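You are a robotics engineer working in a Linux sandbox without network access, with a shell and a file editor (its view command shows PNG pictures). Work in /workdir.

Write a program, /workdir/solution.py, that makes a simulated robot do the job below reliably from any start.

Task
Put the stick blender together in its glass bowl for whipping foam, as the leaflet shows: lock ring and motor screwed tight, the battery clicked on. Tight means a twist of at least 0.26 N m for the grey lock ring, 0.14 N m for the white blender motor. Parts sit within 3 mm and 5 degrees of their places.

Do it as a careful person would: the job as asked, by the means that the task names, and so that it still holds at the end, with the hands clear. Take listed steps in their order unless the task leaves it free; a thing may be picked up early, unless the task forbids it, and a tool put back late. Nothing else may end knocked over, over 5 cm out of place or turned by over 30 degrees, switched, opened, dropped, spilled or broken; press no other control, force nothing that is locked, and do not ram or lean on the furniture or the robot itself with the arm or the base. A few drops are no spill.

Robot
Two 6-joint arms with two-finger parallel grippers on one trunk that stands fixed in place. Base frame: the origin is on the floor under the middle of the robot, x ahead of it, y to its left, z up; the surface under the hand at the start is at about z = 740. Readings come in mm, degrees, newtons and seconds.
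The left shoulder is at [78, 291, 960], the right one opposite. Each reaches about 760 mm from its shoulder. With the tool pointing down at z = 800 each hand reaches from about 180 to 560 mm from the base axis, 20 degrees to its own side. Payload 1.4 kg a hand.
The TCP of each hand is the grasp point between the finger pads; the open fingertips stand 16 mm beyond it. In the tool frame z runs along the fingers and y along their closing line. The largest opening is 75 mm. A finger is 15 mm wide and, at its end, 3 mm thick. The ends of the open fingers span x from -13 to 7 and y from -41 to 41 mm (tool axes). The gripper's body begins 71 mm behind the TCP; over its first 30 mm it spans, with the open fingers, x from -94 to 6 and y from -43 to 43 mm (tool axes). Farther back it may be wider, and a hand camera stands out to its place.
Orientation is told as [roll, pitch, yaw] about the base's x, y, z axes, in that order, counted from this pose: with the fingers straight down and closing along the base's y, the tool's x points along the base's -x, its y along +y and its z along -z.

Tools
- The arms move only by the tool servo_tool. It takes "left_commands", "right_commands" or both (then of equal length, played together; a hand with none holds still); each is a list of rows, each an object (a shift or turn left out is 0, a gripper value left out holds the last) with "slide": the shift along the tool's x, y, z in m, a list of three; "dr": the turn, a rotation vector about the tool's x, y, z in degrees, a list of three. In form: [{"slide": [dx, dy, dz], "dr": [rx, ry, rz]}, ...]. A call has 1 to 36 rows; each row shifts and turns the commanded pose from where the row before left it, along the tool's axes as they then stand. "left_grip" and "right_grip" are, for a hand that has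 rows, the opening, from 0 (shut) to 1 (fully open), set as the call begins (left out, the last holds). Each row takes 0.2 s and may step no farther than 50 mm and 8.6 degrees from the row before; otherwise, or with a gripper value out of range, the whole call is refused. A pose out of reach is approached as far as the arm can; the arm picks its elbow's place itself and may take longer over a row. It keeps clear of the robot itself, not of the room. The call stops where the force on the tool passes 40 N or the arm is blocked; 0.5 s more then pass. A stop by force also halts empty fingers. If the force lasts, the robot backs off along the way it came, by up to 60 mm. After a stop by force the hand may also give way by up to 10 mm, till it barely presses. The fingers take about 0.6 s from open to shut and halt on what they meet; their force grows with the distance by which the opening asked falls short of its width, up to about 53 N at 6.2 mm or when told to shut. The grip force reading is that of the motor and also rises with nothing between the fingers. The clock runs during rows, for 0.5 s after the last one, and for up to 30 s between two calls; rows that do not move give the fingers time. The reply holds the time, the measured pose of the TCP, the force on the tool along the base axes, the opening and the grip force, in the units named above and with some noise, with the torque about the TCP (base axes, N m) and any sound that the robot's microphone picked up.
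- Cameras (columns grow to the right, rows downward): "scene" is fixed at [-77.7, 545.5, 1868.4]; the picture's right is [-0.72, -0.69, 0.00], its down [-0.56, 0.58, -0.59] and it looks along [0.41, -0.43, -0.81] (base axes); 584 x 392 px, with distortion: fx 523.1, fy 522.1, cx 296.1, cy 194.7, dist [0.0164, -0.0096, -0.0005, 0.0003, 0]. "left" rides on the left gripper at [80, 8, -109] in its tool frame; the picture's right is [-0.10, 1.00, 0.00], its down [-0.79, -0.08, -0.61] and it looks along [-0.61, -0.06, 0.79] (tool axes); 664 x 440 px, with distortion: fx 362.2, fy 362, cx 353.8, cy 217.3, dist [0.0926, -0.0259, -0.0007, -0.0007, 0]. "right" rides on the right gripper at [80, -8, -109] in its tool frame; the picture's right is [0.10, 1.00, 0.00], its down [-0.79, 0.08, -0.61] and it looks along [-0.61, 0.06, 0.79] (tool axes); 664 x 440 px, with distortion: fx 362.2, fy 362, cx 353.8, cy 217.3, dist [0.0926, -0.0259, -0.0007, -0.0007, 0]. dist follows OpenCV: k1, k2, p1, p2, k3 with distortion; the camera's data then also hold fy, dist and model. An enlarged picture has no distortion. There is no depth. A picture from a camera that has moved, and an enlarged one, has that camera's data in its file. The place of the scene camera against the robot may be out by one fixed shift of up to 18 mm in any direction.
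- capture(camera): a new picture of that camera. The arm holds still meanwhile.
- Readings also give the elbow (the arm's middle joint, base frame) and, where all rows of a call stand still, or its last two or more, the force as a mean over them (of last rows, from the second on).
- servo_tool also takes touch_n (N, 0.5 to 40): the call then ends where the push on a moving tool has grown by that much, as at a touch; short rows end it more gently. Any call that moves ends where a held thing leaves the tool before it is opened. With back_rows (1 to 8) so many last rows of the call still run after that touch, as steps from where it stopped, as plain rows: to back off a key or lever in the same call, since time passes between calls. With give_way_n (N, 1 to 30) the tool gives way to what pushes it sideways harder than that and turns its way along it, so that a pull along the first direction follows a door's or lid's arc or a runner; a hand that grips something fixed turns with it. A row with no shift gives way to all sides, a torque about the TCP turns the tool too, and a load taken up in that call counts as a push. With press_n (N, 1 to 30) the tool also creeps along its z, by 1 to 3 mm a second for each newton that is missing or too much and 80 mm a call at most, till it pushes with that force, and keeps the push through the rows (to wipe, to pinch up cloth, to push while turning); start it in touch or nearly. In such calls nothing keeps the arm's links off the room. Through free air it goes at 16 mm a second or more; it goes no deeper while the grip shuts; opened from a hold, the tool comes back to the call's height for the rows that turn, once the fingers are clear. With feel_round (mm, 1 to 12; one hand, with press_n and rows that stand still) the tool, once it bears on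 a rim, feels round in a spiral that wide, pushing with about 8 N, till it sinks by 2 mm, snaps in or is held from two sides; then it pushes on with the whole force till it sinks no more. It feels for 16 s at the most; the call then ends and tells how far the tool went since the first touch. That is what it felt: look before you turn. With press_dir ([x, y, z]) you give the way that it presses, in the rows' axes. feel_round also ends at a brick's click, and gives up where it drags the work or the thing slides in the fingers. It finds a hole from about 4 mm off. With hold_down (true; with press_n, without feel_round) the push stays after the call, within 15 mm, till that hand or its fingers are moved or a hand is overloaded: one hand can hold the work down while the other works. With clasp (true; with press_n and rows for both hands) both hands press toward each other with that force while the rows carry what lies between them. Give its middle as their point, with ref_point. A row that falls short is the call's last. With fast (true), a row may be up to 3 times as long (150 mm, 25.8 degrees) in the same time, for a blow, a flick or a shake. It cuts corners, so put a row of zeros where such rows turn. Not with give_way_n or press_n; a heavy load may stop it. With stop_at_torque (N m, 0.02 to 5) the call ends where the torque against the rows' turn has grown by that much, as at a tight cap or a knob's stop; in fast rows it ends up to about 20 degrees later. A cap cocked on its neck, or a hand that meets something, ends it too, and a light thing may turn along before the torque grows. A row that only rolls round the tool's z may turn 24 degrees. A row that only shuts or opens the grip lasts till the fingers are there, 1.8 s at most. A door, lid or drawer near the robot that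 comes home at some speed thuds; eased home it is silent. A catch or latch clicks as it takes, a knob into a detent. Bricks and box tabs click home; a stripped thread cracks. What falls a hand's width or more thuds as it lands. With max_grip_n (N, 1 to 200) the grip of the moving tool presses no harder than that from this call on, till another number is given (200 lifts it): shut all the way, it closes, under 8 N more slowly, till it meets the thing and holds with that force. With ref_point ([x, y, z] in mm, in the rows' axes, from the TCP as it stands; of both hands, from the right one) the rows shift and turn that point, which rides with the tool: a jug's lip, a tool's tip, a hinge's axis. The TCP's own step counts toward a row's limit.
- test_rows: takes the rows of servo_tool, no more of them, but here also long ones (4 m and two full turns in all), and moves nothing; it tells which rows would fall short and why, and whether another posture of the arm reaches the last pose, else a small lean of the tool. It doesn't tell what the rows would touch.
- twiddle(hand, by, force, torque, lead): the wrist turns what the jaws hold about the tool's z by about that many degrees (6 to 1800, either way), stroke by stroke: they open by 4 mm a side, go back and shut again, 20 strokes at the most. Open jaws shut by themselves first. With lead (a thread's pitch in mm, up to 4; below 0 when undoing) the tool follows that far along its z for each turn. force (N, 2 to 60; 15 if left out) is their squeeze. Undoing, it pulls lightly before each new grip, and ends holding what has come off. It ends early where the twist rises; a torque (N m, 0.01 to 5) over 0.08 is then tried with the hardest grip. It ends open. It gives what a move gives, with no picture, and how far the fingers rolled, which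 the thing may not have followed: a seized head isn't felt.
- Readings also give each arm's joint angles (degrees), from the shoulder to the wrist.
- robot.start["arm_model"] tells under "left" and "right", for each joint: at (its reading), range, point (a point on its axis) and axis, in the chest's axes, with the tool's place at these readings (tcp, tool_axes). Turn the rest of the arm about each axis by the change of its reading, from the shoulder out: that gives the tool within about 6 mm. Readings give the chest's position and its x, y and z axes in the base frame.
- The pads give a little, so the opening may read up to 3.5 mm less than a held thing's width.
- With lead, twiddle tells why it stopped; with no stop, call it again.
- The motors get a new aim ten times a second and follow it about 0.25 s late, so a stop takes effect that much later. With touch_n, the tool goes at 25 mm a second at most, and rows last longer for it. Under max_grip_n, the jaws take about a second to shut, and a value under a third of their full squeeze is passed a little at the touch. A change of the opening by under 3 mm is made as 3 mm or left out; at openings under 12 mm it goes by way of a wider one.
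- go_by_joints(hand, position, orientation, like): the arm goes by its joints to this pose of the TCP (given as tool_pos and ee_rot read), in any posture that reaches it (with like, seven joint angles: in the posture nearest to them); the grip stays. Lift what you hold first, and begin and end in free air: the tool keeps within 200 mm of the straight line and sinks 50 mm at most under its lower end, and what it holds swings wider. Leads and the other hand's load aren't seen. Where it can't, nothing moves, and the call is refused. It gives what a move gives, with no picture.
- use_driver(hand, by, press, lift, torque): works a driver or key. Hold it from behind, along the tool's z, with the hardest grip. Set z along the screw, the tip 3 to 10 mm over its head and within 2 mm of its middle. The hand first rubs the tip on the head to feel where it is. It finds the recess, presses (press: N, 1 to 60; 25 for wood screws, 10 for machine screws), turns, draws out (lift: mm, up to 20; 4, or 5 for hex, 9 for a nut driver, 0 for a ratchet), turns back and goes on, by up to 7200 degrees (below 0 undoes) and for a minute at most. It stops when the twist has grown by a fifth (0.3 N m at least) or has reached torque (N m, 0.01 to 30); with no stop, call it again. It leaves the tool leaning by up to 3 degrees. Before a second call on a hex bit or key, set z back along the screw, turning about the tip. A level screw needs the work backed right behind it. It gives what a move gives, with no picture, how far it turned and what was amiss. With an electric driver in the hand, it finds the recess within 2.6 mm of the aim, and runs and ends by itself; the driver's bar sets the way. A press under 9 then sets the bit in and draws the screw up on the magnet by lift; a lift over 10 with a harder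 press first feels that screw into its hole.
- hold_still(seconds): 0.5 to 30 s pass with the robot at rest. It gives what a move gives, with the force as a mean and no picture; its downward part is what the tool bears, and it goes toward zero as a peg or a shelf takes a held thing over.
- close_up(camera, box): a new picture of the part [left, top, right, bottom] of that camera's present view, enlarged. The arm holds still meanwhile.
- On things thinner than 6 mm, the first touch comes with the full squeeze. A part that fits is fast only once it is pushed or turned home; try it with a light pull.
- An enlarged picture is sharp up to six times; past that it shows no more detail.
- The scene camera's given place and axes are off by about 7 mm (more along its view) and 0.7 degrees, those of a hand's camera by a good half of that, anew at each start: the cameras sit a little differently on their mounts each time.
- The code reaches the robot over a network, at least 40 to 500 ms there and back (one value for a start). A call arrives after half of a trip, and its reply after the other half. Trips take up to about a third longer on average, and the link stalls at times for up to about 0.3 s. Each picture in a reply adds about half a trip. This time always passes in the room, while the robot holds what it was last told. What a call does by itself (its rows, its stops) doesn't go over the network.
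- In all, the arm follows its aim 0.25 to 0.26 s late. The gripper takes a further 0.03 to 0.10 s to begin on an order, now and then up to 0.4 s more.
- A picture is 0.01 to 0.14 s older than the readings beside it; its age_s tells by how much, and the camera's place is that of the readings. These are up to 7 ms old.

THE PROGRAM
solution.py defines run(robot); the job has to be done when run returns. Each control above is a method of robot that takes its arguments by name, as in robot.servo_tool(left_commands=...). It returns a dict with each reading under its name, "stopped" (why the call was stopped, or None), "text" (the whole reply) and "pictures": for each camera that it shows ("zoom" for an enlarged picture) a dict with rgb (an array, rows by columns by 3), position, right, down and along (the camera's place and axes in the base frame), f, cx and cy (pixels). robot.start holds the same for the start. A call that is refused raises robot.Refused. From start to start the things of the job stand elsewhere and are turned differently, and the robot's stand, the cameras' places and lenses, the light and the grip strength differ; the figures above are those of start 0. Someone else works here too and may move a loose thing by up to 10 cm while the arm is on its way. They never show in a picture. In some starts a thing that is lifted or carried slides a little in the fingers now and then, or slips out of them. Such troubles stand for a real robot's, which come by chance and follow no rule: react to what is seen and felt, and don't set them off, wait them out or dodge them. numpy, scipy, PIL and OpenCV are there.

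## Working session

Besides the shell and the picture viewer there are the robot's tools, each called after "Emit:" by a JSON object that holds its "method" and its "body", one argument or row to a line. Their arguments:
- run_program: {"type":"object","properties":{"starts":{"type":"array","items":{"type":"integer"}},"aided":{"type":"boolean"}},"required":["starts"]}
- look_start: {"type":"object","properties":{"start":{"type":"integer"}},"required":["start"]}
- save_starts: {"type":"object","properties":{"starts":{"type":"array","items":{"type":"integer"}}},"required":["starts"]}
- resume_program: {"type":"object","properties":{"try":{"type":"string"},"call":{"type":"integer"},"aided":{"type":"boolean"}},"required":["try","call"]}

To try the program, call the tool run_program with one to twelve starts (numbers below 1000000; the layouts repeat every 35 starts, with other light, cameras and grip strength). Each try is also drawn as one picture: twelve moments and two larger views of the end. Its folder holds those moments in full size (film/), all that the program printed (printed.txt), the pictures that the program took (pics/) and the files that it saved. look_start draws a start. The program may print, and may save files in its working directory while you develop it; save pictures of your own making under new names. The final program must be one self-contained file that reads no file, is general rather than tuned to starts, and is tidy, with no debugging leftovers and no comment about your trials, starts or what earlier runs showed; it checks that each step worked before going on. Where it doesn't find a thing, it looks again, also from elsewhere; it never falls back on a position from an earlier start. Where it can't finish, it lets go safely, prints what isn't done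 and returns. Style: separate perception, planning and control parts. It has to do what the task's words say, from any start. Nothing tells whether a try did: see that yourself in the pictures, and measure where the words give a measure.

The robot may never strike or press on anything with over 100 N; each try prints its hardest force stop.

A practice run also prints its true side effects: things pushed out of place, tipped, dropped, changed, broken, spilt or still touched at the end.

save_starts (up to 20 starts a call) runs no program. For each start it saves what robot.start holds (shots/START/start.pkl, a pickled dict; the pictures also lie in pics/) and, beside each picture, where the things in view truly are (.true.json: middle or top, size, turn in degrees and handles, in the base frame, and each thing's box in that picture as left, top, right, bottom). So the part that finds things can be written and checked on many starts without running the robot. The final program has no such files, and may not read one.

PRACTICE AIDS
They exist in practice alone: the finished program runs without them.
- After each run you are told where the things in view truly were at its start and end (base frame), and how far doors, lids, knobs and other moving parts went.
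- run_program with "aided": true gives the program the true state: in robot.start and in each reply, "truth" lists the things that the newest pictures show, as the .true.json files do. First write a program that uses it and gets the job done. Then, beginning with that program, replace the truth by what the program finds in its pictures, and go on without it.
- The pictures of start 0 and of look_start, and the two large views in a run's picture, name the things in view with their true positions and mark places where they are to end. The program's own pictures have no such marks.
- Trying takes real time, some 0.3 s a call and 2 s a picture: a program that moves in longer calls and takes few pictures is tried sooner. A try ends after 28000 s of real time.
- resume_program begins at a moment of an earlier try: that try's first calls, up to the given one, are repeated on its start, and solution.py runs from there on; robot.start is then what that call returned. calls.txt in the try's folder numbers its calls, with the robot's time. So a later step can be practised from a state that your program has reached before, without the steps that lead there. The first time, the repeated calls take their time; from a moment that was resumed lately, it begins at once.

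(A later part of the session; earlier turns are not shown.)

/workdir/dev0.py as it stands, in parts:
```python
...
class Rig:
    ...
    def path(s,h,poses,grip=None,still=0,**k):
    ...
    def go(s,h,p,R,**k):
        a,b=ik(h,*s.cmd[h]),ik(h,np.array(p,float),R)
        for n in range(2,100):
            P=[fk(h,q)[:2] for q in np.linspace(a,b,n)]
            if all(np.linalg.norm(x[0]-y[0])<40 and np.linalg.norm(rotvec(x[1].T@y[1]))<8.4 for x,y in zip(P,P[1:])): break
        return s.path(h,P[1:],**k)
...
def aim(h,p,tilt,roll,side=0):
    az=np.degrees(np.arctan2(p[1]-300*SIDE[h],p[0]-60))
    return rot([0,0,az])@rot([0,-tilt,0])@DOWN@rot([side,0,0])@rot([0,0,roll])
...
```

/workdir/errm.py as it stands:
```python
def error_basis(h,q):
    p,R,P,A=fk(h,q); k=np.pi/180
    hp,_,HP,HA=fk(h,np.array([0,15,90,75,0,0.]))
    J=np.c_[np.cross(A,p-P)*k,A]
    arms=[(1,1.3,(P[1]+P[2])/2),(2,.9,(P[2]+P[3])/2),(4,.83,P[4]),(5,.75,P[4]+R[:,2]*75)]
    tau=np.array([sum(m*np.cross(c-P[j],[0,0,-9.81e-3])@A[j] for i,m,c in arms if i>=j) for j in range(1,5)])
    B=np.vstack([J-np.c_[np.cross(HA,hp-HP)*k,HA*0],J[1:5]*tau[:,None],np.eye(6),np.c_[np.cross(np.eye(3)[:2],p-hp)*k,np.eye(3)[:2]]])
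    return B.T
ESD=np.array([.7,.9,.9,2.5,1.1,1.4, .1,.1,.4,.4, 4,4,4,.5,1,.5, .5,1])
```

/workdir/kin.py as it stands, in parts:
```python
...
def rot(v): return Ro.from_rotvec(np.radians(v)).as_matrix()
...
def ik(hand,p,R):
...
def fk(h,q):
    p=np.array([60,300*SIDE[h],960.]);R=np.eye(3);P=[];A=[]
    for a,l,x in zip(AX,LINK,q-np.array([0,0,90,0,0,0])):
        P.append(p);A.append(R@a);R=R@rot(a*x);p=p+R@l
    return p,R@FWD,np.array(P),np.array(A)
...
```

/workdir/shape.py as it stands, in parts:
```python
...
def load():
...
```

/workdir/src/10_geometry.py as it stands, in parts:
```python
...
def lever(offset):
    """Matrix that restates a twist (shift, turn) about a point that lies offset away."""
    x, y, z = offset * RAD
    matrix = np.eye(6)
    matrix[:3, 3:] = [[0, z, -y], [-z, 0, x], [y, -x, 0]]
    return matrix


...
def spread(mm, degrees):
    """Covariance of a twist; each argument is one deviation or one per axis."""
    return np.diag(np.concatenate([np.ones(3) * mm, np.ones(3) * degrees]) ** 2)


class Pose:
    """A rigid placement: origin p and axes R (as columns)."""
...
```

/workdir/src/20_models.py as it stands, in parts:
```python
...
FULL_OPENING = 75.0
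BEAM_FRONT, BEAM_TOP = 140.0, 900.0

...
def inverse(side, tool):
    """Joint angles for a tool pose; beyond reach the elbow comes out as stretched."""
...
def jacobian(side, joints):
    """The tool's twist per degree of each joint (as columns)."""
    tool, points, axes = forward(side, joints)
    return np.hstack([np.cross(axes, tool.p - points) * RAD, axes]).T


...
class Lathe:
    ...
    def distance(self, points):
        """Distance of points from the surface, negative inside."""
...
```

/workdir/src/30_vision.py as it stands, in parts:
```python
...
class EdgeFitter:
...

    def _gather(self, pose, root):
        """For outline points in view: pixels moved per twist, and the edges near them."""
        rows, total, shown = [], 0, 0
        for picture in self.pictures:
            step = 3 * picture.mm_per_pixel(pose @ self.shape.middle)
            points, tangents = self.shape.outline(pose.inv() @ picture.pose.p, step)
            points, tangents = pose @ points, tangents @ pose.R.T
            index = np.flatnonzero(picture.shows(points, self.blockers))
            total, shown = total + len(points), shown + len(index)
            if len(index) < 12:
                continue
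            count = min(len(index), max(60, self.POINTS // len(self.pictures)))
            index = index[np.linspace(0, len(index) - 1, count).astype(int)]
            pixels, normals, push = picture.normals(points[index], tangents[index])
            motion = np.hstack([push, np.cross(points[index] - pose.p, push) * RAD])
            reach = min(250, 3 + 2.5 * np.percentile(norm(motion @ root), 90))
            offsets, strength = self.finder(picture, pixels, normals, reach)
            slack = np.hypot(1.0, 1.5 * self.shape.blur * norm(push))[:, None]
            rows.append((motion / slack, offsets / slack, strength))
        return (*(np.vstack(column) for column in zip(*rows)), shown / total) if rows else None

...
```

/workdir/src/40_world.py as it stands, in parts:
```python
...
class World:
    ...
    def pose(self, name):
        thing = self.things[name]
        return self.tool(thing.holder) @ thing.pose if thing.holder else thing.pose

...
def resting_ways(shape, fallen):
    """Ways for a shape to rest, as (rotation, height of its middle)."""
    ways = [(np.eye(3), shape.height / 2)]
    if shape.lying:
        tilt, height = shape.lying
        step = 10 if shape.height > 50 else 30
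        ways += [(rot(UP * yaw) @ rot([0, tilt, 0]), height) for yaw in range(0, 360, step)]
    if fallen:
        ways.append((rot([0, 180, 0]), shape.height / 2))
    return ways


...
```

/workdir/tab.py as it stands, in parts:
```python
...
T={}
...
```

```bash
cd /workdir && grep -n "_model_error" -r src; cat dev0.py | head -50; cat mos.py tab.py
```

```text
src/30_vision.py:182:        return Fit(pose, measured, noise + self._model_error(pose), weights[best].mean(), seen)
import pickle,time
np.set_printoptions(precision=1,suppress=True,linewidth=200)
class Rig:
    def __init__(s,robot):
        s.robot=robot; s.r=robot.start; s.log=[]
        s.cmd={h:s.pose(h) for h in SIDE}
    def pose(s,h):
        return np.array(s.r[h+'_tool_pos']),Ro.from_euler('xyz',s.r[h+'_ee_rot'],degrees=True).as_matrix()@DOWN
    def move(s,h,p,R,step=25,turn=7,grip=None,still=0,**k):
        p0,R0=s.cmd[h]; p=np.array(p,float)
        v=rotvec(R0.T@R)
        n=max(1,int(np.ceil(max(np.linalg.norm(p-p0)/step,np.linalg.norm(v)/turn))))
        rows=[{'slide':((R0@rot(v*i/n)).T@(p-p0)/n/1000).tolist(),'dr':(v/n).tolist()} for i in range(n)]+[{'slide':[0,0,0]}]*still
        if grip is not None: k[h+'_grip']=grip/75
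        for i in range(0,len(rows),36):
            s.r=s.robot.servo_tool(**{h+'_commands':rows[i:i+36]},**k)
            if s.r['stopped']:
                print('stopped',s.r['stopped']); s.cmd[h]=s.pose(h); return s.r
        s.cmd[h]=p,R
        return s.r
    def path(s,h,poses,grip=None,still=0,**k):
        p0,R0=s.cmd[h]; rows=[]
        for p,R in poses:
            rows.append({'slide':(R0.T@(p-p0)/1000).tolist(),'dr':rotvec(R0.T@R).tolist()}); p0,R0=p,R
        rows+=[{'slide':[0,0,0]}]*still
        if grip is not None: k[h+'_grip']=grip/75
        for i in range(0,len(rows),36):
            s.r=s.robot.servo_tool(**{h+'_commands':rows[i:i+36]},**k)
            if s.r['stopped']:
                print('stopped',s.r['stopped']); s.cmd[h]=s.pose(h); return s.r
        s.cmd[h]=p0,R0
        if np.linalg.norm(s.pose(h)[0]-p0)>15: print('off',s.pose(h)[0]-p0,s.r['text'][-300:]); s.cmd[h]=s.pose(h)
        return s.r
    def go(s,h,p,R,**k):
        a,b=ik(h,*s.cmd[h]),ik(h,np.array(p,float),R)
        for n in range(2,100):
            P=[fk(h,q)[:2] for q in np.linspace(a,b,n)]
            if all(np.linalg.norm(x[0]-y[0])<40 and np.linalg.norm(rotvec(x[1].T@y[1]))<8.4 for x,y in zip(P,P[1:])): break
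        return s.path(h,P[1:],**k)
    def zoom(s,cam,X,rad,tag=''):
        p=s.robot.start['pictures'][cam]; R=np.array([p['right'],p['down'],p['along']]).T; c=p['position']
        if cam!='scene':
            r=s.robot.start; t0=np.array(r[cam+'_tool_pos']); R0=Ro.from_euler('xyz',r[cam+'_ee_rot'],degrees=True).as_matrix()@DOWN
            t,Rt=s.pose(cam); c=t+Rt@R0.T@(c-t0); R=Rt@R0.T@R
        d=(np.array(X)-c)@R; H,W=p['rgb'].shape[:2]
        u,v=p['cx']+p['f']*d[0]/d[2],p['cy']+p['f']*d[1]/d[2]; b=np.clip(p['f']*rad/d[2],H/12,H/2); a=b*W/H
        u,v=np.clip(u,a,W-a),np.clip(v,b,H-b)
        return s.snap(cam,[u-a,v-b,u+a,v+b],tag)
    def snap(s,h,box=None,tag=''):
        r=s.robot.capture(camera=h) if box is None else s.robot.close_up(camera=h,box=[float(b) for b in box])
#!/usr/bin/env python3
import cv2,sys,numpy as np,os
def mosaic(fs,cols=3,w=584,out='v/a.jpg',label=True):
    ims=[]
    for f in fs:
        i=cv2.imread(f) if isinstance(f,str) else f
        i=cv2.resize(i,(w,int(w*i.shape[0]/i.shape[1])),interpolation=cv2.INTER_AREA if w<i.shape[1] else cv2.INTER_CUBIC)
        if label and isinstance(f,str): cv2.putText(i,os.path.basename(f)[:-4],(3,13),0,.45,(0,0,255),1)
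        ims.append(i)
    h=max(i.shape[0] for i in ims)
    ims=[np.pad(i,((0,h-i.shape[0]),(0,0),(0,0))) for i in ims]
    while len(ims)%cols: ims.append(ims[0]*0)
    cv2.imwrite(out,np.vstack([np.hstack(ims[k:k+cols]) for k in range(0,len(ims),cols)]),[cv2.IMWRITE_JPEG_QUALITY,93])
if __name__=='__main__':
    mosaic(sys.argv[3:],int(sys.argv[1]),int(sys.argv[2]))
import json,glob,pickle,sys
T={}
for s in range(38):
    th={}
    for c in ['scene','left','right']:
        for t in json.load(open(f'shots/{s}/pics/000_{c}.true.json'))['things']:
            th[t['name']]=t
    T[s]=th
names=sorted({n for s in T for n in T[s]})
if __name__=='__main__':
  print(names)
  for s in range(35):
    o=f'{s:2d} '
    for n in ['white blender foot','white blender motor']:
        t=T[s].get(n)
        o+= f"{str([int(x) for x in t['centre']]):18s} y{t['yaw']:5.0f} t{t['tilt']:3.0f} {t['foot_top_z']} | " if t else ' '*48
    d=pickle.load(open(f'shots/{s}/start.pkl','rb'))
    o+=str([int(x) for x in d['left_tool_pos']])+str([int(x) for x in d['right_tool_pos']])+str(d['chest position'])+ ' f%d %d'%(d['pictures']['left']['f'],d['pictures']['scene']['f'])+str([int(x) for x in d['pictures']['scene']['position']])
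    print(o)
```

```bash
cd /workdir && python3 - <<'E'
s=open('src/30_vision.py').read()
s=s.replace('''    def _gather(self, pose, root):''','''    def _model_error(self, pose):
        """What the shape's own imprecision adds: a wrong size looks like a wrong distance."""
        middle = pose @ self.shape.middle
        relative = self.shape.blur / self.shape.radius
        sight = (middle - self.pictures[0].pose.p) * relative
        error = spread(self.shape.blur, relative / RAD)
        error[:3, :3] += np.outer(sight, sight)
        arm = lever(pose.p - middle)
        return arm @ error @ arm.T

    def _gather(self, pose, root):''')
open('src/30_vision.py','w').write(s)
s=open('src/20_models.py').read()
s=s.replace("BEAM_FRONT, BEAM_TOP = 140.0, 900.0","BEAM_FRONT, BEAM_TOP = 152.0, 870.0")
open('src/20_models.py','w').write(s)
E
python3 t_surv.py runs/010_start0 runs/010_start1
```

```text
0  f0.94 f0.90 0.45 0.48 0.49 0.65 f0.94 f0.95 0.00 0.46 0.41 0.52 [ 5.3  2.1 -1. ]
   stan 0.63 4/1 lid 0.55 5/0 bowl 0.56 5/1 bush 0.63 2/0 batt 0.51 5/1 ring 0.59 3/2 moto 0.55 5/0 foot 0.49 5/1 coup 0.48 6/1 23s
1  f0.93 f0.92 0.48 0.48 0.54 0.52 f0.93 f0.91 0.64 0.78 0.67 0.74 [ 6.8 -1.8 -0.8]
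   stan 0.66 8/1!!! lid 0.57 9/1!!! bowl 0.57 6/1 bush 0.65 6/1 batt 0.70 6/1 ring 0.69 7/2 moto 0.60 7/0 foot 0.55 6/1 coup 0.58 6/-4 23s
```

```bash
cd /workdir && (python3 t_surv.py runs/010_start{2,5,9,12} > v/o1.txt & python3 t_surv.py runs/010_start{17,20,22,29} > v/o2.txt; wait; cat v/o1.txt v/o2.txt)
```

```text
2  f0.91 f0.91 0.54 0.61 0.53 0.45 f0.95 f0.94 0.00 0.45 0.43 0.39 [ 8.1  2.8 -1.5]
   stan 0.57 9/1!!! lid 0.59 9/1!!! bowl 0.51 5/1 bush 0.61 7/1!!! batt 0.38 696/62!!! ring 0.50 6/0 moto 0.60 6/-3 foot 0.40 8/4!!! coup 0.55 6/3 23s
5  f0.94 f0.91 0.58 0.78 0.47 0.47 f0.95 f0.95 0.47 0.57 0.41 0.51 [ 4.1  0.5 -0.4]
   stan 0.69 6/1 lid 0.56 3/1 bowl 0.55 4/1 bush 0.65 4/0 batt 0.36 5/-3 ring 0.58 4/0 moto 0.54 6/3 foot 0.59 5/-0 coup 0.41 3/2 24s
9  f0.94 f0.91 0.60 0.49 0.60 0.50 f0.94 f0.94 0.66 0.63 0.64 0.62 [ 7.6  0.4 -1.9]
   stan 0.64 7/1!!! lid 0.56 6/1 bowl 0.51 4/1 bush 0.71 6/2 batt 0.69 7/2 ring 0.61 6/3 moto 0.59 6/1 foot 0.55 6/1 coup 0.65 7/2 23s
12  f0.93 f0.92 0.53 0.62 0.59 0.37 f0.94 f0.94 0.48 0.43 0.55 0.41 [ 4.3  3.2 -1. ]
   stan 0.64 5/1 lid 0.57 7/1!!! bowl 0.57 4/1 bush 0.48 6/-10 batt 0.67 5/1 ring 0.61 4/2 moto 0.61 5/0 foot 0.59 4/1 coup 0.63 5/2 23s
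17  f0.89 f0.89 0.51 0.54 0.47 0.57 f0.96 f0.95 0.39 0.70 0.55 0.57 [ 3.1  0.7 -1. ]
   stan 0.53 8/1!!! lid 0.60 7/1 bowl 0.54 4/1 bush 0.53 4/-2 batt 0.25 735/-11!!! ring 0.46 8/4!!! moto 0.59 2/-0 foot 0.64 2/0 coup 0.53 4/2 23s
20  f0.94 f0.89 0.50 0.55 0.51 0.42 f0.94 f0.95 0.41 0.43 0.65 0.59 [ 4.7 -1.5 -1.3]
   stan 0.61 4/0 lid 0.59 4/1 bowl 0.58 5/1 bush 0.67 4/0 batt 0.69 2/0 ring 0.68 3/1 moto 0.68 4/0 foot 0.60 5/-0 coup 0.61 4/2 24s
22  f0.90 f0.92 0.56 0.56 0.40 0.57 f0.95 f0.95 0.00 0.47 0.00 0.54 [ 8.7  1.7 -0.2]
   stan 0.51 7/1 lid 0.54 16/2!!! bowl 0.50 10/2!!! bush 0.54 10/3!!! batt 0.26 782/74!!! ring 0.54 8/-1!!! moto 0.43 7/0!!! foot 0.56 8/1!!! coup 0.37 11/0!!! 24s
29  f0.90 f0.91 0.43 0.41 0.45 0.49 f0.95 f0.92 0.36 0.50 0.49 0.42 [ 4.5 -0.2 -1.1]
   stan 0.61 4/1 lid 0.58 3/1 bowl 0.56 5/1 bush 0.69 5/1 batt 0.28 923/65!!! ring 0.71 7/1 moto 0.60 2/-2 foot 0.61 2/1 coup 0.54 2/-1 23s
```

View /workdir/v/s0.jpg

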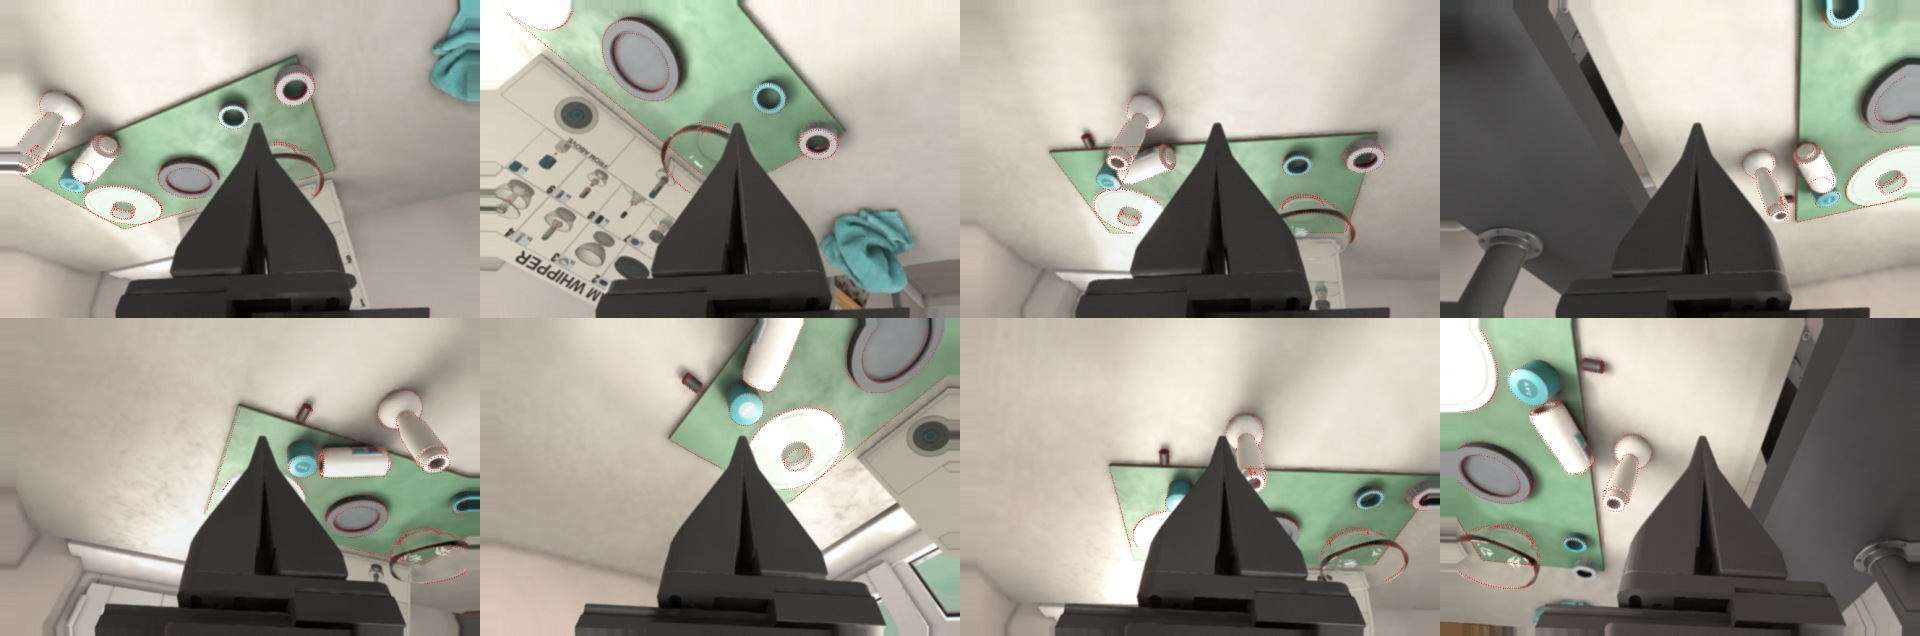

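```bash
cd /workdir && python3 - <<'E'
s=open('src/40_world.py').read()
s=s.replace('''    ways = [(np.eye(3), shape.height / 2)]
''','''    ways = [(np.eye(3), shape.height / 2)]
    if shape.height < 2 * shape.radius < 100:
        ways += [(rot(UP * yaw) @ rot([0, 17, 0]), shape.height / 2 + raised)
                 for yaw in (90, 180, 270) for raised in (-2, 5)]
''')
open('src/40_world.py','w').write(s)
E
cat mk0.sh; ./mk0.sh <<'E'
def run(robot):
    g=Rig(robot); h='right'; L=[]
    p=np.array([240,400,1000.]); g.go('left',p,aim('left',p,5,0))
    p=np.array([280,-60,940.]); g.go(h,p+[0,0,50],aim(h,p,0,30)); g.go(h,p,aim(h,p,0,30),still=2)
    def rec(tag,t=None): L.append((tag,g.cmd[h],g.pose(h),t,{k:v for k,v in g.r.items() if k.startswith(h)}))
    for i in range(6): g.path(h,[g.cmd[h]]); rec('z')
    rng=np.random.default_rng(0); R=aim(h,p,0,30)
    for k in range(8):
        t=p+rng.uniform(-2,2,3)
        for i in range(7):
            a,b=g.pose(h); c,d=g.cmd[h]
            g.path(h,[(c+t-a,R@b.T@d)]); rec('a',t)
    q0=ik(h,p,R); g.path(h,[(p,R)]); rec('b')
    for j in range(6):
        for d in [.2,.4,.6,.8,1.2,1,.8,.6,.4,.2,0,-.4,-.8,-.6,-.4,-.2,0]:
            q=q0.copy(); q[j]+=d*(1 if j<3 else 2); g.path(h,[fk(h,q)[:2]]); rec('j%d'%j)
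    pickle.dump(L,open('L.pkl','wb'))
E
(python3 t_surv.py runs/010_start{2,17} > v/o1.txt & python3 t_surv.py runs/010_start{22,29} > v/o2.txt; wait; cat v/o1.txt v/o2.txt)
```

```text
sed '/^if __name__/,$d' kin.py > solution.py; cat dev0.py - >> solution.py
2  f0.91 f0.91 0.54 0.61 0.53 0.45 f0.95 f0.94 0.00 0.45 0.43 0.39 [ 8.1  2.8 -1.5]
   stan 0.57 9/1!!! lid 0.59 9/1!!! bowl 0.51 5/1 bush 0.60 8/3!!! batt 0.50 7/-0 ring 0.61 8/7!!! moto 0.60 6/-3 foot 0.40 8/4!!! coup 0.57 6/3 26s
17  f0.89 f0.89 0.51 0.54 0.47 0.57 f0.96 f0.95 0.39 0.70 0.55 0.57 [ 3.1  0.7 -1. ]
   stan 0.53 8/1!!! lid 0.60 7/1 bowl 0.54 4/1 bush 0.55 4/1 batt 0.64 4/-0 ring 0.46 8/5!!! moto 0.59 2/-0 foot 0.64 2/0 coup 0.53 4/2 26s
22  f0.90 f0.92 0.56 0.56 0.40 0.57 f0.95 f0.95 0.00 0.47 0.00 0.54 [ 8.7  1.7 -0.2]
   stan 0.51 7/1 lid 0.54 16/2!!! bowl 0.50 10/2!!! bush 0.51 10/3!!! batt 0.46 10/4!!! ring 0.54 8/0!!! moto 0.43 7/0!!! foot 0.56 8/1!!! coup 0.37 11/0!!! 27s
29  f0.90 f0.91 0.43 0.41 0.45 0.49 f0.95 f0.92 0.36 0.50 0.49 0.42 [ 4.5 -0.2 -1.1]
   stan 0.61 4/1 lid 0.58 3/1 bowl 0.56 5/1 bush 0.69 5/1 batt 0.57 4/-0 ring 0.72 6/1 moto 0.60 2/-2 foot 0.61 2/1 coup 0.54 2/-1 28sbash: ./mk0.sh: Permission denied
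```

Emit:
{"method": "run_program", "body": {
  "starts": [2,9]
}}

```text
start 2: the program ran to its end; ended at 37 s after 26 calls; force stops 0; side effects: none; picture: runs/011_start2/film.png
truly, at the start (base frame, mm): bowl stand middle [631.0, -27.0, 756.0], turned 81.0 degrees; small glass bowl middle [620.0, 151.0, 784.0], turned 98.0 degrees; white blender foot middle [327.0, -42.0, 763.0], turned -114.0 degrees; clear splash lid middle [620.0, -218.0, 762.0], turned -87.0 degrees; teal shaft bush middle [460.0, 145.0, 757.0], turned -87.0 degrees; black drive coupling middle [472.0, -250.0, 760.0], turned 17.0 degrees; grey lock ring middle [383.0, 238.0, 754.0], turned 167.0 degrees; white blender motor middle [442.0, -112.0, 772.0], turned 39.0 degrees; teal battery pack middle [418.0, -199.0, 767.0], turned 75.0 degrees; green parts board middle [566.0, -25.0, 744.0], turned -87.0 degrees
truly, at the end (base frame, mm): bowl stand middle [631.0, -27.0, 756.0], turned 81.0 degrees; small glass bowl middle [620.0, 151.0, 784.0], turned 98.0 degrees; white blender foot middle [327.0, -42.0, 763.0], turned -114.0 degrees; clear splash lid middle [620.0, -218.0, 762.0], turned -87.0 degrees; teal shaft bush middle [460.0, 145.0, 757.0], turned -87.0 degrees; black drive coupling middle [472.0, -250.0, 760.0], turned 17.0 degrees; grey lock ring middle [383.0, 238.0, 754.0], turned 167.0 degrees; white blender motor middle [442.0, -112.0, 772.0], turned 39.0 degrees; teal battery pack middle [418.0, -199.0, 767.0], turned 75.0 degrees

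start 9: the program ran to its end; ended at 36 s after 26 calls; force stops 0; side effects: none; picture: runs/011_start9/film.png
truly, at the start (base frame, mm): bowl stand middle [592.0, 19.0, 756.0], turned 179.0 degrees; small glass bowl middle [563.0, 198.0, 784.0], turned -90.0 degrees; white blender foot middle [262.0, 121.0, 763.0], turned -90.0 degrees; clear splash lid middle [562.0, -192.0, 762.0], turned -90.0 degrees; teal shaft bush middle [376.0, 208.0, 757.0], turned -99.0 degrees; black drive coupling middle [399.0, -227.0, 760.0], turned 147.0 degrees; grey lock ring middle [402.0, 374.0, 750.0], turned 75.0 degrees; white blender motor middle [418.0, -117.0, 772.0], turned -83.0 degrees; teal battery pack middle [462.0, -22.0, 769.0], turned 69.0 degrees; green parts board middle [517.0, 3.0, 744.0], turned -90.0 degrees; teal t-shirt middle [510.0, 593.0, 772.0], its own corners (two of the hem, then the upper outer ends) [[515.0, 514.0, 741.0], [507.0, 586.0, 741.0], [609.0, 643.0, 741.0], [434.0, 538.0, 741.0]], the middle of its top edge [533.0, 677.0, 745.0], 20% lying open
truly, at the end (base frame, mm): bowl stand middle [592.0, 19.0, 756.0], turned 179.0 degrees; small glass bowl middle [563.0, 198.0, 784.0], turned -90.0 degrees; white blender foot middle [262.0, 121.0, 763.0], turned -90.0 degrees; clear splash lid middle [562.0, -192.0, 762.0], turned -90.0 degrees; teal shaft bush middle [376.0, 208.0, 757.0], turned -99.0 degrees; black drive coupling middle [399.0, -227.0, 760.0], turned 147.0 degrees; grey lock ring middle [402.0, 374.0, 750.0], turned 75.0 degrees; white blender motor middle [418.0, -117.0, 772.0], turned -83.0 degrees; teal battery pack middle [462.0, -22.0, 769.0], turned 69.0 degrees; teal t-shirt middle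 [510.0, 593.0, 772.0], its own corners (two of the hem, then the upper outer ends) [[515.0, 514.0, 741.0], [507.0, 586.0, 741.0], [609.0, 643.0, 741.0], [434.0, 538.0, 741.0]], the middle of its top edge [533.0, 677.0, 745.0], 20% lying open
```

```bash
cd /workdir && chmod +x mk0.sh && ./mk0.sh <<'E'
def run(robot):
    g=Rig(robot); h='right'; L=[]
    p=np.array([240,400,1000.]); g.go('left',p,aim('left',p,5,0))
    p=np.array([280,-60,940.]); g.go(h,p+[0,0,50],aim(h,p,0,30)); g.go(h,p,aim(h,p,0,30),still=2)
    def rec(tag,t=None): L.append((tag,g.cmd[h],g.pose(h),t,{k:v for k,v in g.r.items() if k.startswith(h) or k=='time_s'}))
    for i in range(6): g.path(h,[g.cmd[h]]); rec('z')
    rng=np.random.default_rng(0); R=aim(h,p,0,30)
    for k in range(8):
        t=p+rng.uniform(-2,2,3)
        for i in range(7):
            a,b=g.pose(h); c,d=g.cmd[h]
            g.path(h,[(c+t-a,R@b.T@d)]); rec('a',t)
    q0=ik(h,p,R); g.path(h,[(p,R)]); rec('b')
    for j in range(6):
        for d in [.2,.4,.6,.8,1.2,1,.8,.6,.4,.2,0,-.4,-.8,-.6,-.4,-.2,0]:
            q=q0.copy(); q[j]+=d*(1 if j<3 else 2); g.path(h,[fk(h,q)[:2]]); rec('j%d'%j)
    pickle.dump(L,open('L.pkl','wb'))
E
tail -3 solution.py
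```

```text
        for d in [.2,.4,.6,.8,1.2,1,.8,.6,.4,.2,0,-.4,-.8,-.6,-.4,-.2,0]:
            q=q0.copy(); q[j]+=d*(1 if j<3 else 2); g.path(h,[fk(h,q)[:2]]); rec('j%d'%j)
    pickle.dump(L,open('L.pkl','wb'))
```

Emit:
{"method": "run_program", "body": {
  "starts": [2,9],
  "aided": true
}}

```text
start 2: the program ran to its end; ended at 137 s after 168 calls; force stops 0; side effects: none; picture: runs/012_start2/film.png
truly, at the start (base frame, mm): bowl stand middle [631.0, -27.0, 756.0], turned 81.0 degrees; small glass bowl middle [620.0, 151.0, 784.0], turned 98.0 degrees; white blender foot middle [327.0, -42.0, 763.0], turned -114.0 degrees; clear splash lid middle [620.0, -218.0, 762.0], turned -87.0 degrees; teal shaft bush middle [460.0, 145.0, 757.0], turned -87.0 degrees; black drive coupling middle [472.0, -250.0, 760.0], turned 17.0 degrees; grey lock ring middle [383.0, 238.0, 754.0], turned 167.0 degrees; white blender motor middle [442.0, -112.0, 772.0], turned 39.0 degrees; teal battery pack middle [418.0, -199.0, 767.0], turned 75.0 degrees; green parts board middle [566.0, -25.0, 744.0], turned -87.0 degrees
truly, at the end (base frame, mm): bowl stand middle [631.0, -27.0, 756.0], turned 81.0 degrees; small glass bowl middle [620.0, 151.0, 784.0], turned 98.0 degrees; white blender foot middle [327.0, -42.0, 763.0], turned -114.0 degrees; clear splash lid middle [620.0, -218.0, 762.0], turned -87.0 degrees; teal shaft bush middle [460.0, 145.0, 757.0], turned -87.0 degrees; black drive coupling middle [472.0, -250.0, 760.0], turned 17.0 degrees; grey lock ring middle [383.0, 238.0, 754.0], turned 167.0 degrees; white blender motor middle [442.0, -112.0, 772.0], turned 39.0 degrees; teal battery pack middle [418.0, -199.0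, 767.0], turned 75.0 degrees; green parts board middle [566.0, -25.0, 744.0], turned -87.0 degrees; teal t-shirt middle [560.0, 543.0, 772.0], its own corners (two of the hem, then the upper outer ends) [[565.0, 464.0, 741.0], [557.0, 536.0, 741.0], [659.0, 593.0, 741.0], [484.0, 488.0, 741.0]], the middle of its top edge [583.0, 627.0, 745.0], 20% lying open

start 9: the program ran to its end; ended at 140 s after 168 calls; force stops 0; side effects: none; picture: runs/012_start9/film.png
truly, at the start (base frame, mm): bowl stand middle [592.0, 19.0, 756.0], turned 179.0 degrees; small glass bowl middle [563.0, 198.0, 784.0], turned -90.0 degrees; white blender foot middle [262.0, 121.0, 763.0], turned -90.0 degrees; clear splash lid middle [562.0, -192.0, 762.0], turned -90.0 degrees; teal shaft bush middle [376.0, 208.0, 757.0], turned -99.0 degrees; black drive coupling middle [399.0, -227.0, 760.0], turned 147.0 degrees; grey lock ring middle [402.0, 374.0, 750.0], turned 75.0 degrees; white blender motor middle [418.0, -117.0, 772.0], turned -83.0 degrees; teal battery pack middle [462.0, -22.0, 769.0], turned 69.0 degrees; green parts board middle [517.0, 3.0, 744.0], turned -90.0 degrees; teal t-shirt middle [510.0, 593.0, 772.0], its own corners (two of the hem, then the upper outer ends) [[515.0, 514.0, 741.0], [507.0, 586.0, 741.0], [609.0, 643.0, 741.0], [434.0, 538.0, 741.0]], the middle of its top edge [533.0, 677.0, 745.0], 20% lying open
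truly, at the end (base frame, mm): bowl stand middle [592.0, 19.0, 756.0], turned 179.0 degrees; small glass bowl middle [563.0, 198.0, 784.0], turned -90.0 degrees; white blender foot middle [262.0, 121.0, 763.0], turned -90.0 degrees; clear splash lid middle [562.0, -192.0, 762.0], turned -90.0 degrees; teal shaft bush middle [376.0, 208.0, 757.0], turned -99.0 degrees; black drive coupling middle [399.0, -227.0, 760.0], turned 147.0 degrees; grey lock ring middle [402.0, 374.0, 750.0], turned 75.0 degrees; white blender motor middle [418.0, -117.0, 772.0], turned -83.0 degrees; teal battery pack middle [462.0, -22.0, 769.0], turned 69.0 degrees; green parts board middle [517.0, 3.0, 744.0], turned -90.0 degrees; teal t-shirt middle [510.0, 593.0, 772.0], its own corners (two of the hem, then the upper outer ends) [[515.0, 514.0, 741.0], [507.0, 586.0, 741.0], [609.0, 643.0, 741.0], [434.0, 538.0, 741.0]], the middle of its top edge [533.0, 677.0, 745.0], 20% lying open
```

```bash
cd /workdir && cat > t_fine.py <<'E'
import pickle,sys
from kin import *
np.set_printoptions(precision=2,suppress=True,linewidth=200,sign=' ',floatmode='fixed')
L=pickle.load(open(sys.argv[1]+'/L.pkl','rb'))
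for i,(tag,c,m,t,r) in enumerate(L):
    if tag in 'za' and i<28: print(tag,np.round(m[0]-(c[0] if t is None else t),1),'c-q',ik('right',*c)-ik('right',*m),'q',ik('right',*m)-ik('right',*L[0][1]),r['right_ft_force'])
for j in range(6):
    S=[(ik('right',*c)[j],ik('right',*m)[j]) for tag,c,m,t,r in L if tag=='j%d'%j]; S=np.array(S)-ik('right',*L[0][1])[j]
    if j in(0,3): print('cmd',S[:,0])
    print(j,' ',S[:,1])
E
python3 t_fine.py runs/012_start2; python3 t_fine.py runs/012_start9 | tail -8
```

```text
z [-3.60 -0.00  2.60] c-q [-0.22  0.39 -0.02 -0.60 -0.45  0.09] q [ 0.22 -0.39  0.02  0.60  0.45 -0.09] [0.2, 1.0, 0.5]
z [-3.70 -0.00  2.60] c-q [-0.24  0.41 -0.04 -0.59 -0.45  0.07] q [ 0.24 -0.41  0.04  0.59  0.45 -0.07] [1.5, 1.9, -0.1]
z [-3.70 -0.10  2.60] c-q [-0.22  0.43 -0.06 -0.59 -0.45  0.09] q [ 0.22 -0.43  0.06  0.59  0.45 -0.09] [0.7, 1.5, 0.1]
z [-3.70 -0.10  2.60] c-q [-0.22  0.43 -0.06 -0.59 -0.45  0.09] q [ 0.22 -0.43  0.06  0.59  0.45 -0.09] [0.3, 0.4, 0.1]
z [-3.70 -0.10  2.50] c-q [-0.22  0.42 -0.08 -0.57 -0.45  0.09] q [ 0.22 -0.42  0.08  0.57  0.45 -0.09] [-0.2, 0.8, 0.0]
z [-3.70 -0.10  2.50] c-q [-0.22  0.42 -0.08 -0.57 -0.45  0.09] q [ 0.22 -0.42  0.08  0.57  0.45 -0.09] [2.3, -0.3, -0.3]
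a [-0.20  0.00  1.50] c-q [-0.25  0.72 -0.10 -0.62 -0.45  0.07] q [-0.13 -0.30  0.44 -0.37  0.00 -0.14] [-0.7, -0.8, 0.6]
a [ 1.00  0.00 -0.80] c-q [-0.17  0.73 -0.26 -0.30 -0.36 -0.04] q [-0.25 -0.02  0.59 -0.75 -0.09 -0.06] [-0.1, -0.6, 0.5]
a [ 1.40  0.70 -2.00] c-q [-0.13  0.32 -0.14 -0.05 -0.27 -0.09] q [-0.20  0.40  0.31 -0.67 -0.09 -0.11] [-1.3, -2.3, -0.9]
a [ 1.10  0.80 -1.30] c-q [-0.17  0.04 -0.02  0.16 -0.14 -0.22] q [-0.13  0.27  0.32 -0.64 -0.13 -0.04] [1.7, 1.4, 0.2]
a [ 1.50 -0.50 -0.70] c-q [ 0.05 -0.04 -0.05  0.36 -0.09 -0.19] q [-0.38  0.07  0.46 -0.62 -0.04 -0.19] [1.4, 2.7, -0.3]
a [ 0.10 -0.10  0.00] c-q [ 0.09  0.10 -0.22  0.52 -0.14 -0.24] q [-0.21 -0.15  0.60 -0.58  0.05 -0.12] [1.7, 0.6, -0.1]
a [ 0.20  0.10  2.10] c-q [ 0.09  0.11  0.26  0.03 -0.14 -0.22] q [-0.17 -0.02 -0.04  0.06 -0.00 -0.18] [-2.0, -0.8, -0.1]
a [ 0.60 -0.40 -1.20] c-q [ 0.18 -0.08  0.24  0.15 -0.18  0.27] q [ 0.27  0.04 -0.15  0.20  0.04 -0.14] [-0.6, -0.3, -0.2]
a [-0.40 -0.20 -0.50] c-q [ 0.12 -0.03  0.07  0.28 -0.17  0.53] q [ 0.41 -0.20  0.00  0.20 -0.00  0.10] [2.6, 2.1, 0.1]
a [-0.40 -0.20 -0.40] c-q [ 0.07  0.02 -0.08  0.38 -0.17  0.78] q [ 0.41 -0.20 -0.02  0.22 -0.00  0.10] [2.0, 1.9, -0.2]
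a [-1.20  0.80  0.10] c-q [-0.15 -0.03  0.00  0.21 -0.13  0.28] q [ 0.57 -0.10 -0.25  0.49 -0.04  0.86] [1.3, -0.3, -1.3]
a [ 0.30 -0.40  0.20] c-q [ 0.01 -0.06  0.08  0.07 -0.18 -0.15] q [ 0.19 -0.12 -0.25  0.46  0.05  0.78] [-0.6, -0.8, -0.4]
a [-0.10  0.00  0.10] c-q [ 0.08 -0.10  0.16 -0.05 -0.22 -0.58] q [ 0.29 -0.11 -0.24  0.44  0.05  0.78] [0.9, 0.2, -0.6]
a [ 0.20 -0.50  0.10] c-q [ 0.16 -0.16  0.26 -0.18 -0.27 -0.38] q [ 0.27 -0.10 -0.26  0.45  0.04  0.16] [-0.7, -0.4, -0.8]
a [-0.30 -0.20  2.00] c-q [ 0.16  0.09  0.39 -0.44 -0.31 -0.28] q [ 0.06 -0.04 -0.46  0.37  0.04 -0.05] [-2.1, -0.8, -0.5]
a [-0.20 -0.30  1.40] c-q [ 0.15  0.19  0.57 -0.72 -0.31 -0.08] q [ 0.07  0.10 -0.51  0.40 -0.00 -0.14] [-1.1, 0.6, 0.3]
a [-0.60 -0.00 -0.40] c-q [ 0.00  0.01  0.70 -0.94 -0.22  0.09] q [ 0.20  0.39 -0.46  0.33 -0.09 -0.11] [-0.9, -1.6, 0.1]
a [-0.60 -0.60 -1.30] c-q [-0.06 -0.09  0.52 -0.92 -0.13  0.24] q [ 0.12  0.31 -0.14  0.10 -0.09 -0.09] [-0.4, -0.9, 0.2]
a [ 0.30 -0.60 -1.50] c-q [ 0.06 -0.16  0.26 -0.68 -0.18  0.37] q [-0.06  0.28 -0.07 -0.12  0.04 -0.07] [1.2, 1.4, 0.4]
a [ 0.20 -0.10 -1.00] c-q [ 0.08 -0.20  0.10 -0.47 -0.18  0.50] q [ 0.04  0.25 -0.16 -0.09 -0.00 -0.07] [-1.1, 0.0, -0.7]
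a [ 0.50  0.40 -0.10] c-q [ 0.10 -0.22  0.12 -0.35 -0.23  0.63] q [ 0.04  0.23 -0.35 -0.01  0.04 -0.07] [-0.4, 0.1, -0.6]
a [-0.60  0.40  1.70] c-q [-0.04  0.04  0.18 -0.49 -0.14  0.30] q [ 0.09  0.26 -0.33 -0.11 -0.09  0.28] [-0.9, 0.0, -0.7]
cmd [ 0.20  0.40  0.60  0.80  1.20  1.00  0.80  0.60  0.40  0.20  0.00 -0.40 -0.80 -0.60 -0.40 -0.20  0.00]
0   [ 0.07  0.19  0.38  0.60  1.12  1.12  0.86  0.72  0.51  0.33  0.09 -0.33 -0.71 -0.61 -0.41 -0.31 -0.02]
1   [-0.14  0.11  0.27  0.66  0.82  0.82  0.79  0.75  0.70  0.69  0.18 -0.24 -0.64 -0.64 -0.58 -0.56 -0.10]
2   [ 0.06  0.12  0.14  0.49  0.65  0.63  0.69  0.27  0.18  0.11 -0.19 -0.45 -0.79 -0.64 -0.41 -0.35 -0.33]
cmd [ 0.40  0.80  1.20  1.60  2.40  2.00  1.60  1.20  0.80  0.40  0.00 -0.80 -1.60 -1.20 -0.80 -0.40  0.00]
3   [ 0.21  0.55  0.78  1.28  1.85  1.94  1.90  1.73  1.64  1.10  0.76 -0.04 -0.69 -0.94 -0.81 -0.62 -0.18]
4   [ 0.05  0.36  0.58  1.25  1.83  1.88  1.88  1.65  1.48  1.25  0.49 -0.18 -0.76 -1.07 -1.07 -0.80 -0.58]
5   [-0.15 -0.14  0.54  1.10  1.57  1.58  1.64  1.43  1.14  0.92  0.52 -0.02 -1.07 -1.13 -1.08 -1.01 -0.49]
cmd [ 0.20  0.40  0.60  0.80  1.20  1.00  0.80  0.60  0.40  0.20  0.00 -0.40 -0.80 -0.60 -0.40 -0.20  0.00]
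0   [ 0.22  0.34  0.56  0.72  1.18  1.05  0.93  0.81  0.48  0.24  0.17 -0.38 -0.70 -0.61 -0.47 -0.30 -0.21]
1   [-0.17 -0.09 -0.02  0.49  0.78  0.81  0.80  0.76  0.74  0.44  0.25  0.03 -0.56 -0.56 -0.59 -0.30 -0.28]
2   [ 0.20  0.39  0.87  0.94  1.18  0.83  0.78  0.40  0.33  0.28  0.09 -0.17 -0.55 -0.56 -0.53 -0.13  0.04]
cmd [ 0.40  0.80  1.20  1.60  2.40  2.00  1.60  1.20  0.80  0.40  0.00 -0.80 -1.60 -1.20 -0.80 -0.40  0.00]
3   [ 0.36  0.31  0.72  1.10  2.10  2.19  2.03  1.88  1.51  1.10  0.42 -0.16 -0.89 -1.02 -0.93 -0.56 -0.33]
4   [-0.05  0.09  0.67  0.67  1.79  1.88  1.70  1.61  1.16  1.12  0.45 -0.18 -1.07 -1.16 -1.16 -1.03 -0.49]
5   [ 0.19  0.19  0.55  1.21  1.51  1.61  1.63  1.59  1.41  1.25  0.59  0.14 -1.03 -1.10 -1.05 -1.09 -0.44]
```

```bash
cd /workdir; ls runs/009*; python3 -c "
import cv2;i=cv2.imread('runs/009_start3/film.png');print(i.shape);cv2.imwrite('v/a.jpg',i[int(i.shape[0]*.52):])"
```

```text
calls.txt
film
film.png
log.pkl
pics
printed.txt
solution.py
(1000, 1280, 3)
```

View /workdir/v/a.jpg

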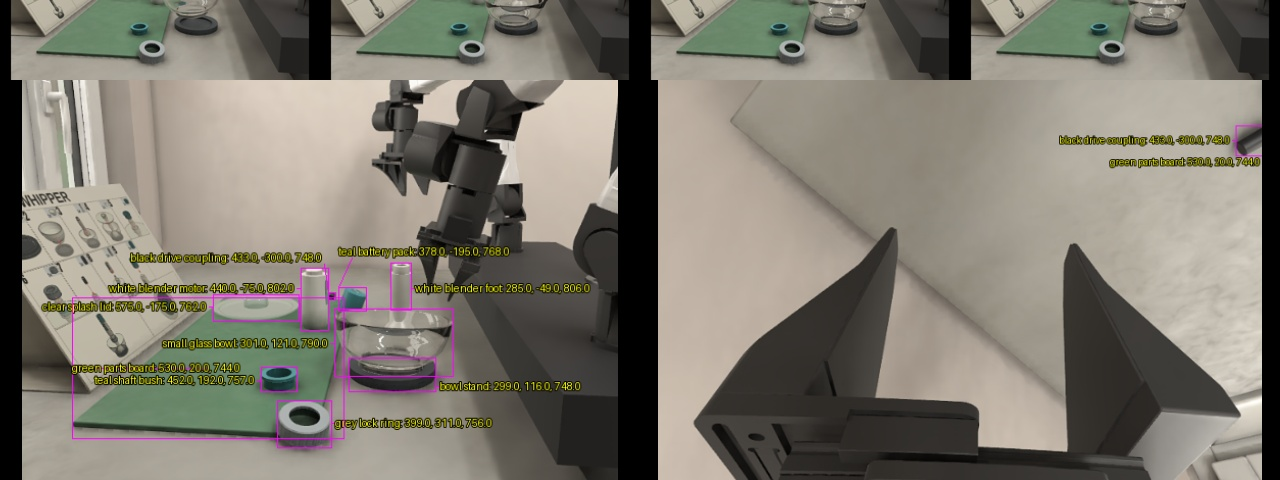

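```bash
cd /workdir && cat > t_k.py <<'E'
import pickle,sys,glob
for f in sorted(glob.glob('src/[12]*.py')): exec(open(f).read())
np.set_printoptions(precision=2,suppress=True,linewidth=200,sign=' ')
for run in sys.argv[1:]:
    L=pickle.load(open(run+'/L.pkl','rb')); E=[];T=[]
    for tag,c,m,t,r in L:
        q=inverse('right',Pose(*m)); E.append(inverse('right',Pose(*c))-q); J=jacobian('right',q)
        T.append(J[:3].T@r['right_ft_force']/RAD/1000+J[3:].T@r['right_moment'])
    E=np.array(E);T=np.array(T)
    for j in range(6):
        a=np.polyfit(E[:,j]*RAD,-T[:,j],1); print(j,a,np.std(np.polyval(a,E[:,j]*RAD)+T[:,j]).round(2),'range',E[:,j].min().round(2),E[:,j].max().round(2))
E
python3 t_k.py runs/012_start2 runs/012_start9; cat runs/009_start3/printed.txt | cut -c1-150 | head -30
```

```text
0 [ 1.31 -0.01] 0.18 range -0.25 0.22
1 [ 1.78 -0.02] 0.21 range -0.49 0.73
2 [-21.68   0.07] 0.52 range -0.36 0.7
3 [ 8.27  0.06] 0.38 range -0.94 0.7
4 [ 2.47 -0.  ] 0.1 range -0.85 0.62
5 [ 2.21 -0.01] 0.04 range -0.78 0.94
0 [-0.5   0.02] 0.17 range -0.23 0.21
1 [15.66 -0.04] 0.24 range -0.43 0.62
2 [ 7.27 -0.04] 0.52 range -0.42 0.64
3 [ 8.23  0.01] 0.36 range -0.71 0.5
4 [ 2.1   0.01] 0.09 range -0.72 0.93
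5 [ 2.61  0.  ] 0.04 range -0.94 0.89
   bowl stand [500.0, 48.0, 756.0] 2.0 0
   small glass bowl [575.0, 215.0, 784.0] -90.0 0
 [451.5, 76.5, 774.9] F [-0.25, 0.49, 0.97] [-0.02, 0.04, -0.01] w 36.0 0.1 []
 [452.8, 76.4, 775.1] F [-2.02, 1.19, 1.96] [-0.11, -0.11, -0.02] w 15.7 51.9 []
 [446.7, 83.1, 796.6] F [-0.04, -0.41, -7.57] [0.13, 0.26, -0.03] w 15.5 52.3 []
   bowl stand [491.0, 55.0, 770.0] 1.0 6
 [254.0, 146.0, 766.5] F [-2.5, 3.2, 3.81] [-0.13, -0.14, 0.06] w 15.7 52.5 []
   bowl stand [299.0, 116.0, 748.0] 0.0 0
   small glass bowl [575.0, 215.0, 784.0] -90.0 0
 [495.6, 229.7, 809.3] F [-1.12, -0.11, 0.91] [-0.01, 0.03, 0.01] w 29.8 0.1 []
 [499.1, 227.6, 810.3] F [0.28, -0.12, 2.98] [0.28, -0.15, 0.0] w 5.0 51.9 []
 [487.4, 229.7, 845.4] F [0.01, 0.29, -5.18] [0.01, 0.28, 0.0] w 5.0 51.7 []
   small glass bowl [563.0, 224.0, 812.0] -83.0 4
margin [ -41.5  -12.4  146.1   36.2    7.9 -121.7]
 [241.4, 134.1, 852.8] F [1.7, -0.3, -3.2] [0.0, 0.31, -0.03] w 5.0 51.7 ['left hand out of reach, approached as far as the arm can: row 19 (row 19: j
   small glass bowl [315.0, 121.0, 821.0] -85.0 4
margin [ -45.9  -11.1  150.4   31.1    8.8 -126. ]
margin [ -46.    -5.4  153.9   22.     8.8 -126.2]
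 [231.6, 139.7, 821.6] F [-8.24, 3.23, 11.73] [0.04, -0.84, 0.26] w 5.4 51.8 []
   small glass bowl [306.0, 126.0, 793.0] -86.0 1
margin [ -49.5  -22.1  144.2   48.9    9.5 -129.6]
   small glass bowl [301.0, 121.0, 790.0] -84.0 7
   bowl stand [299.0, 116.0, 748.0] 0.0 0
```

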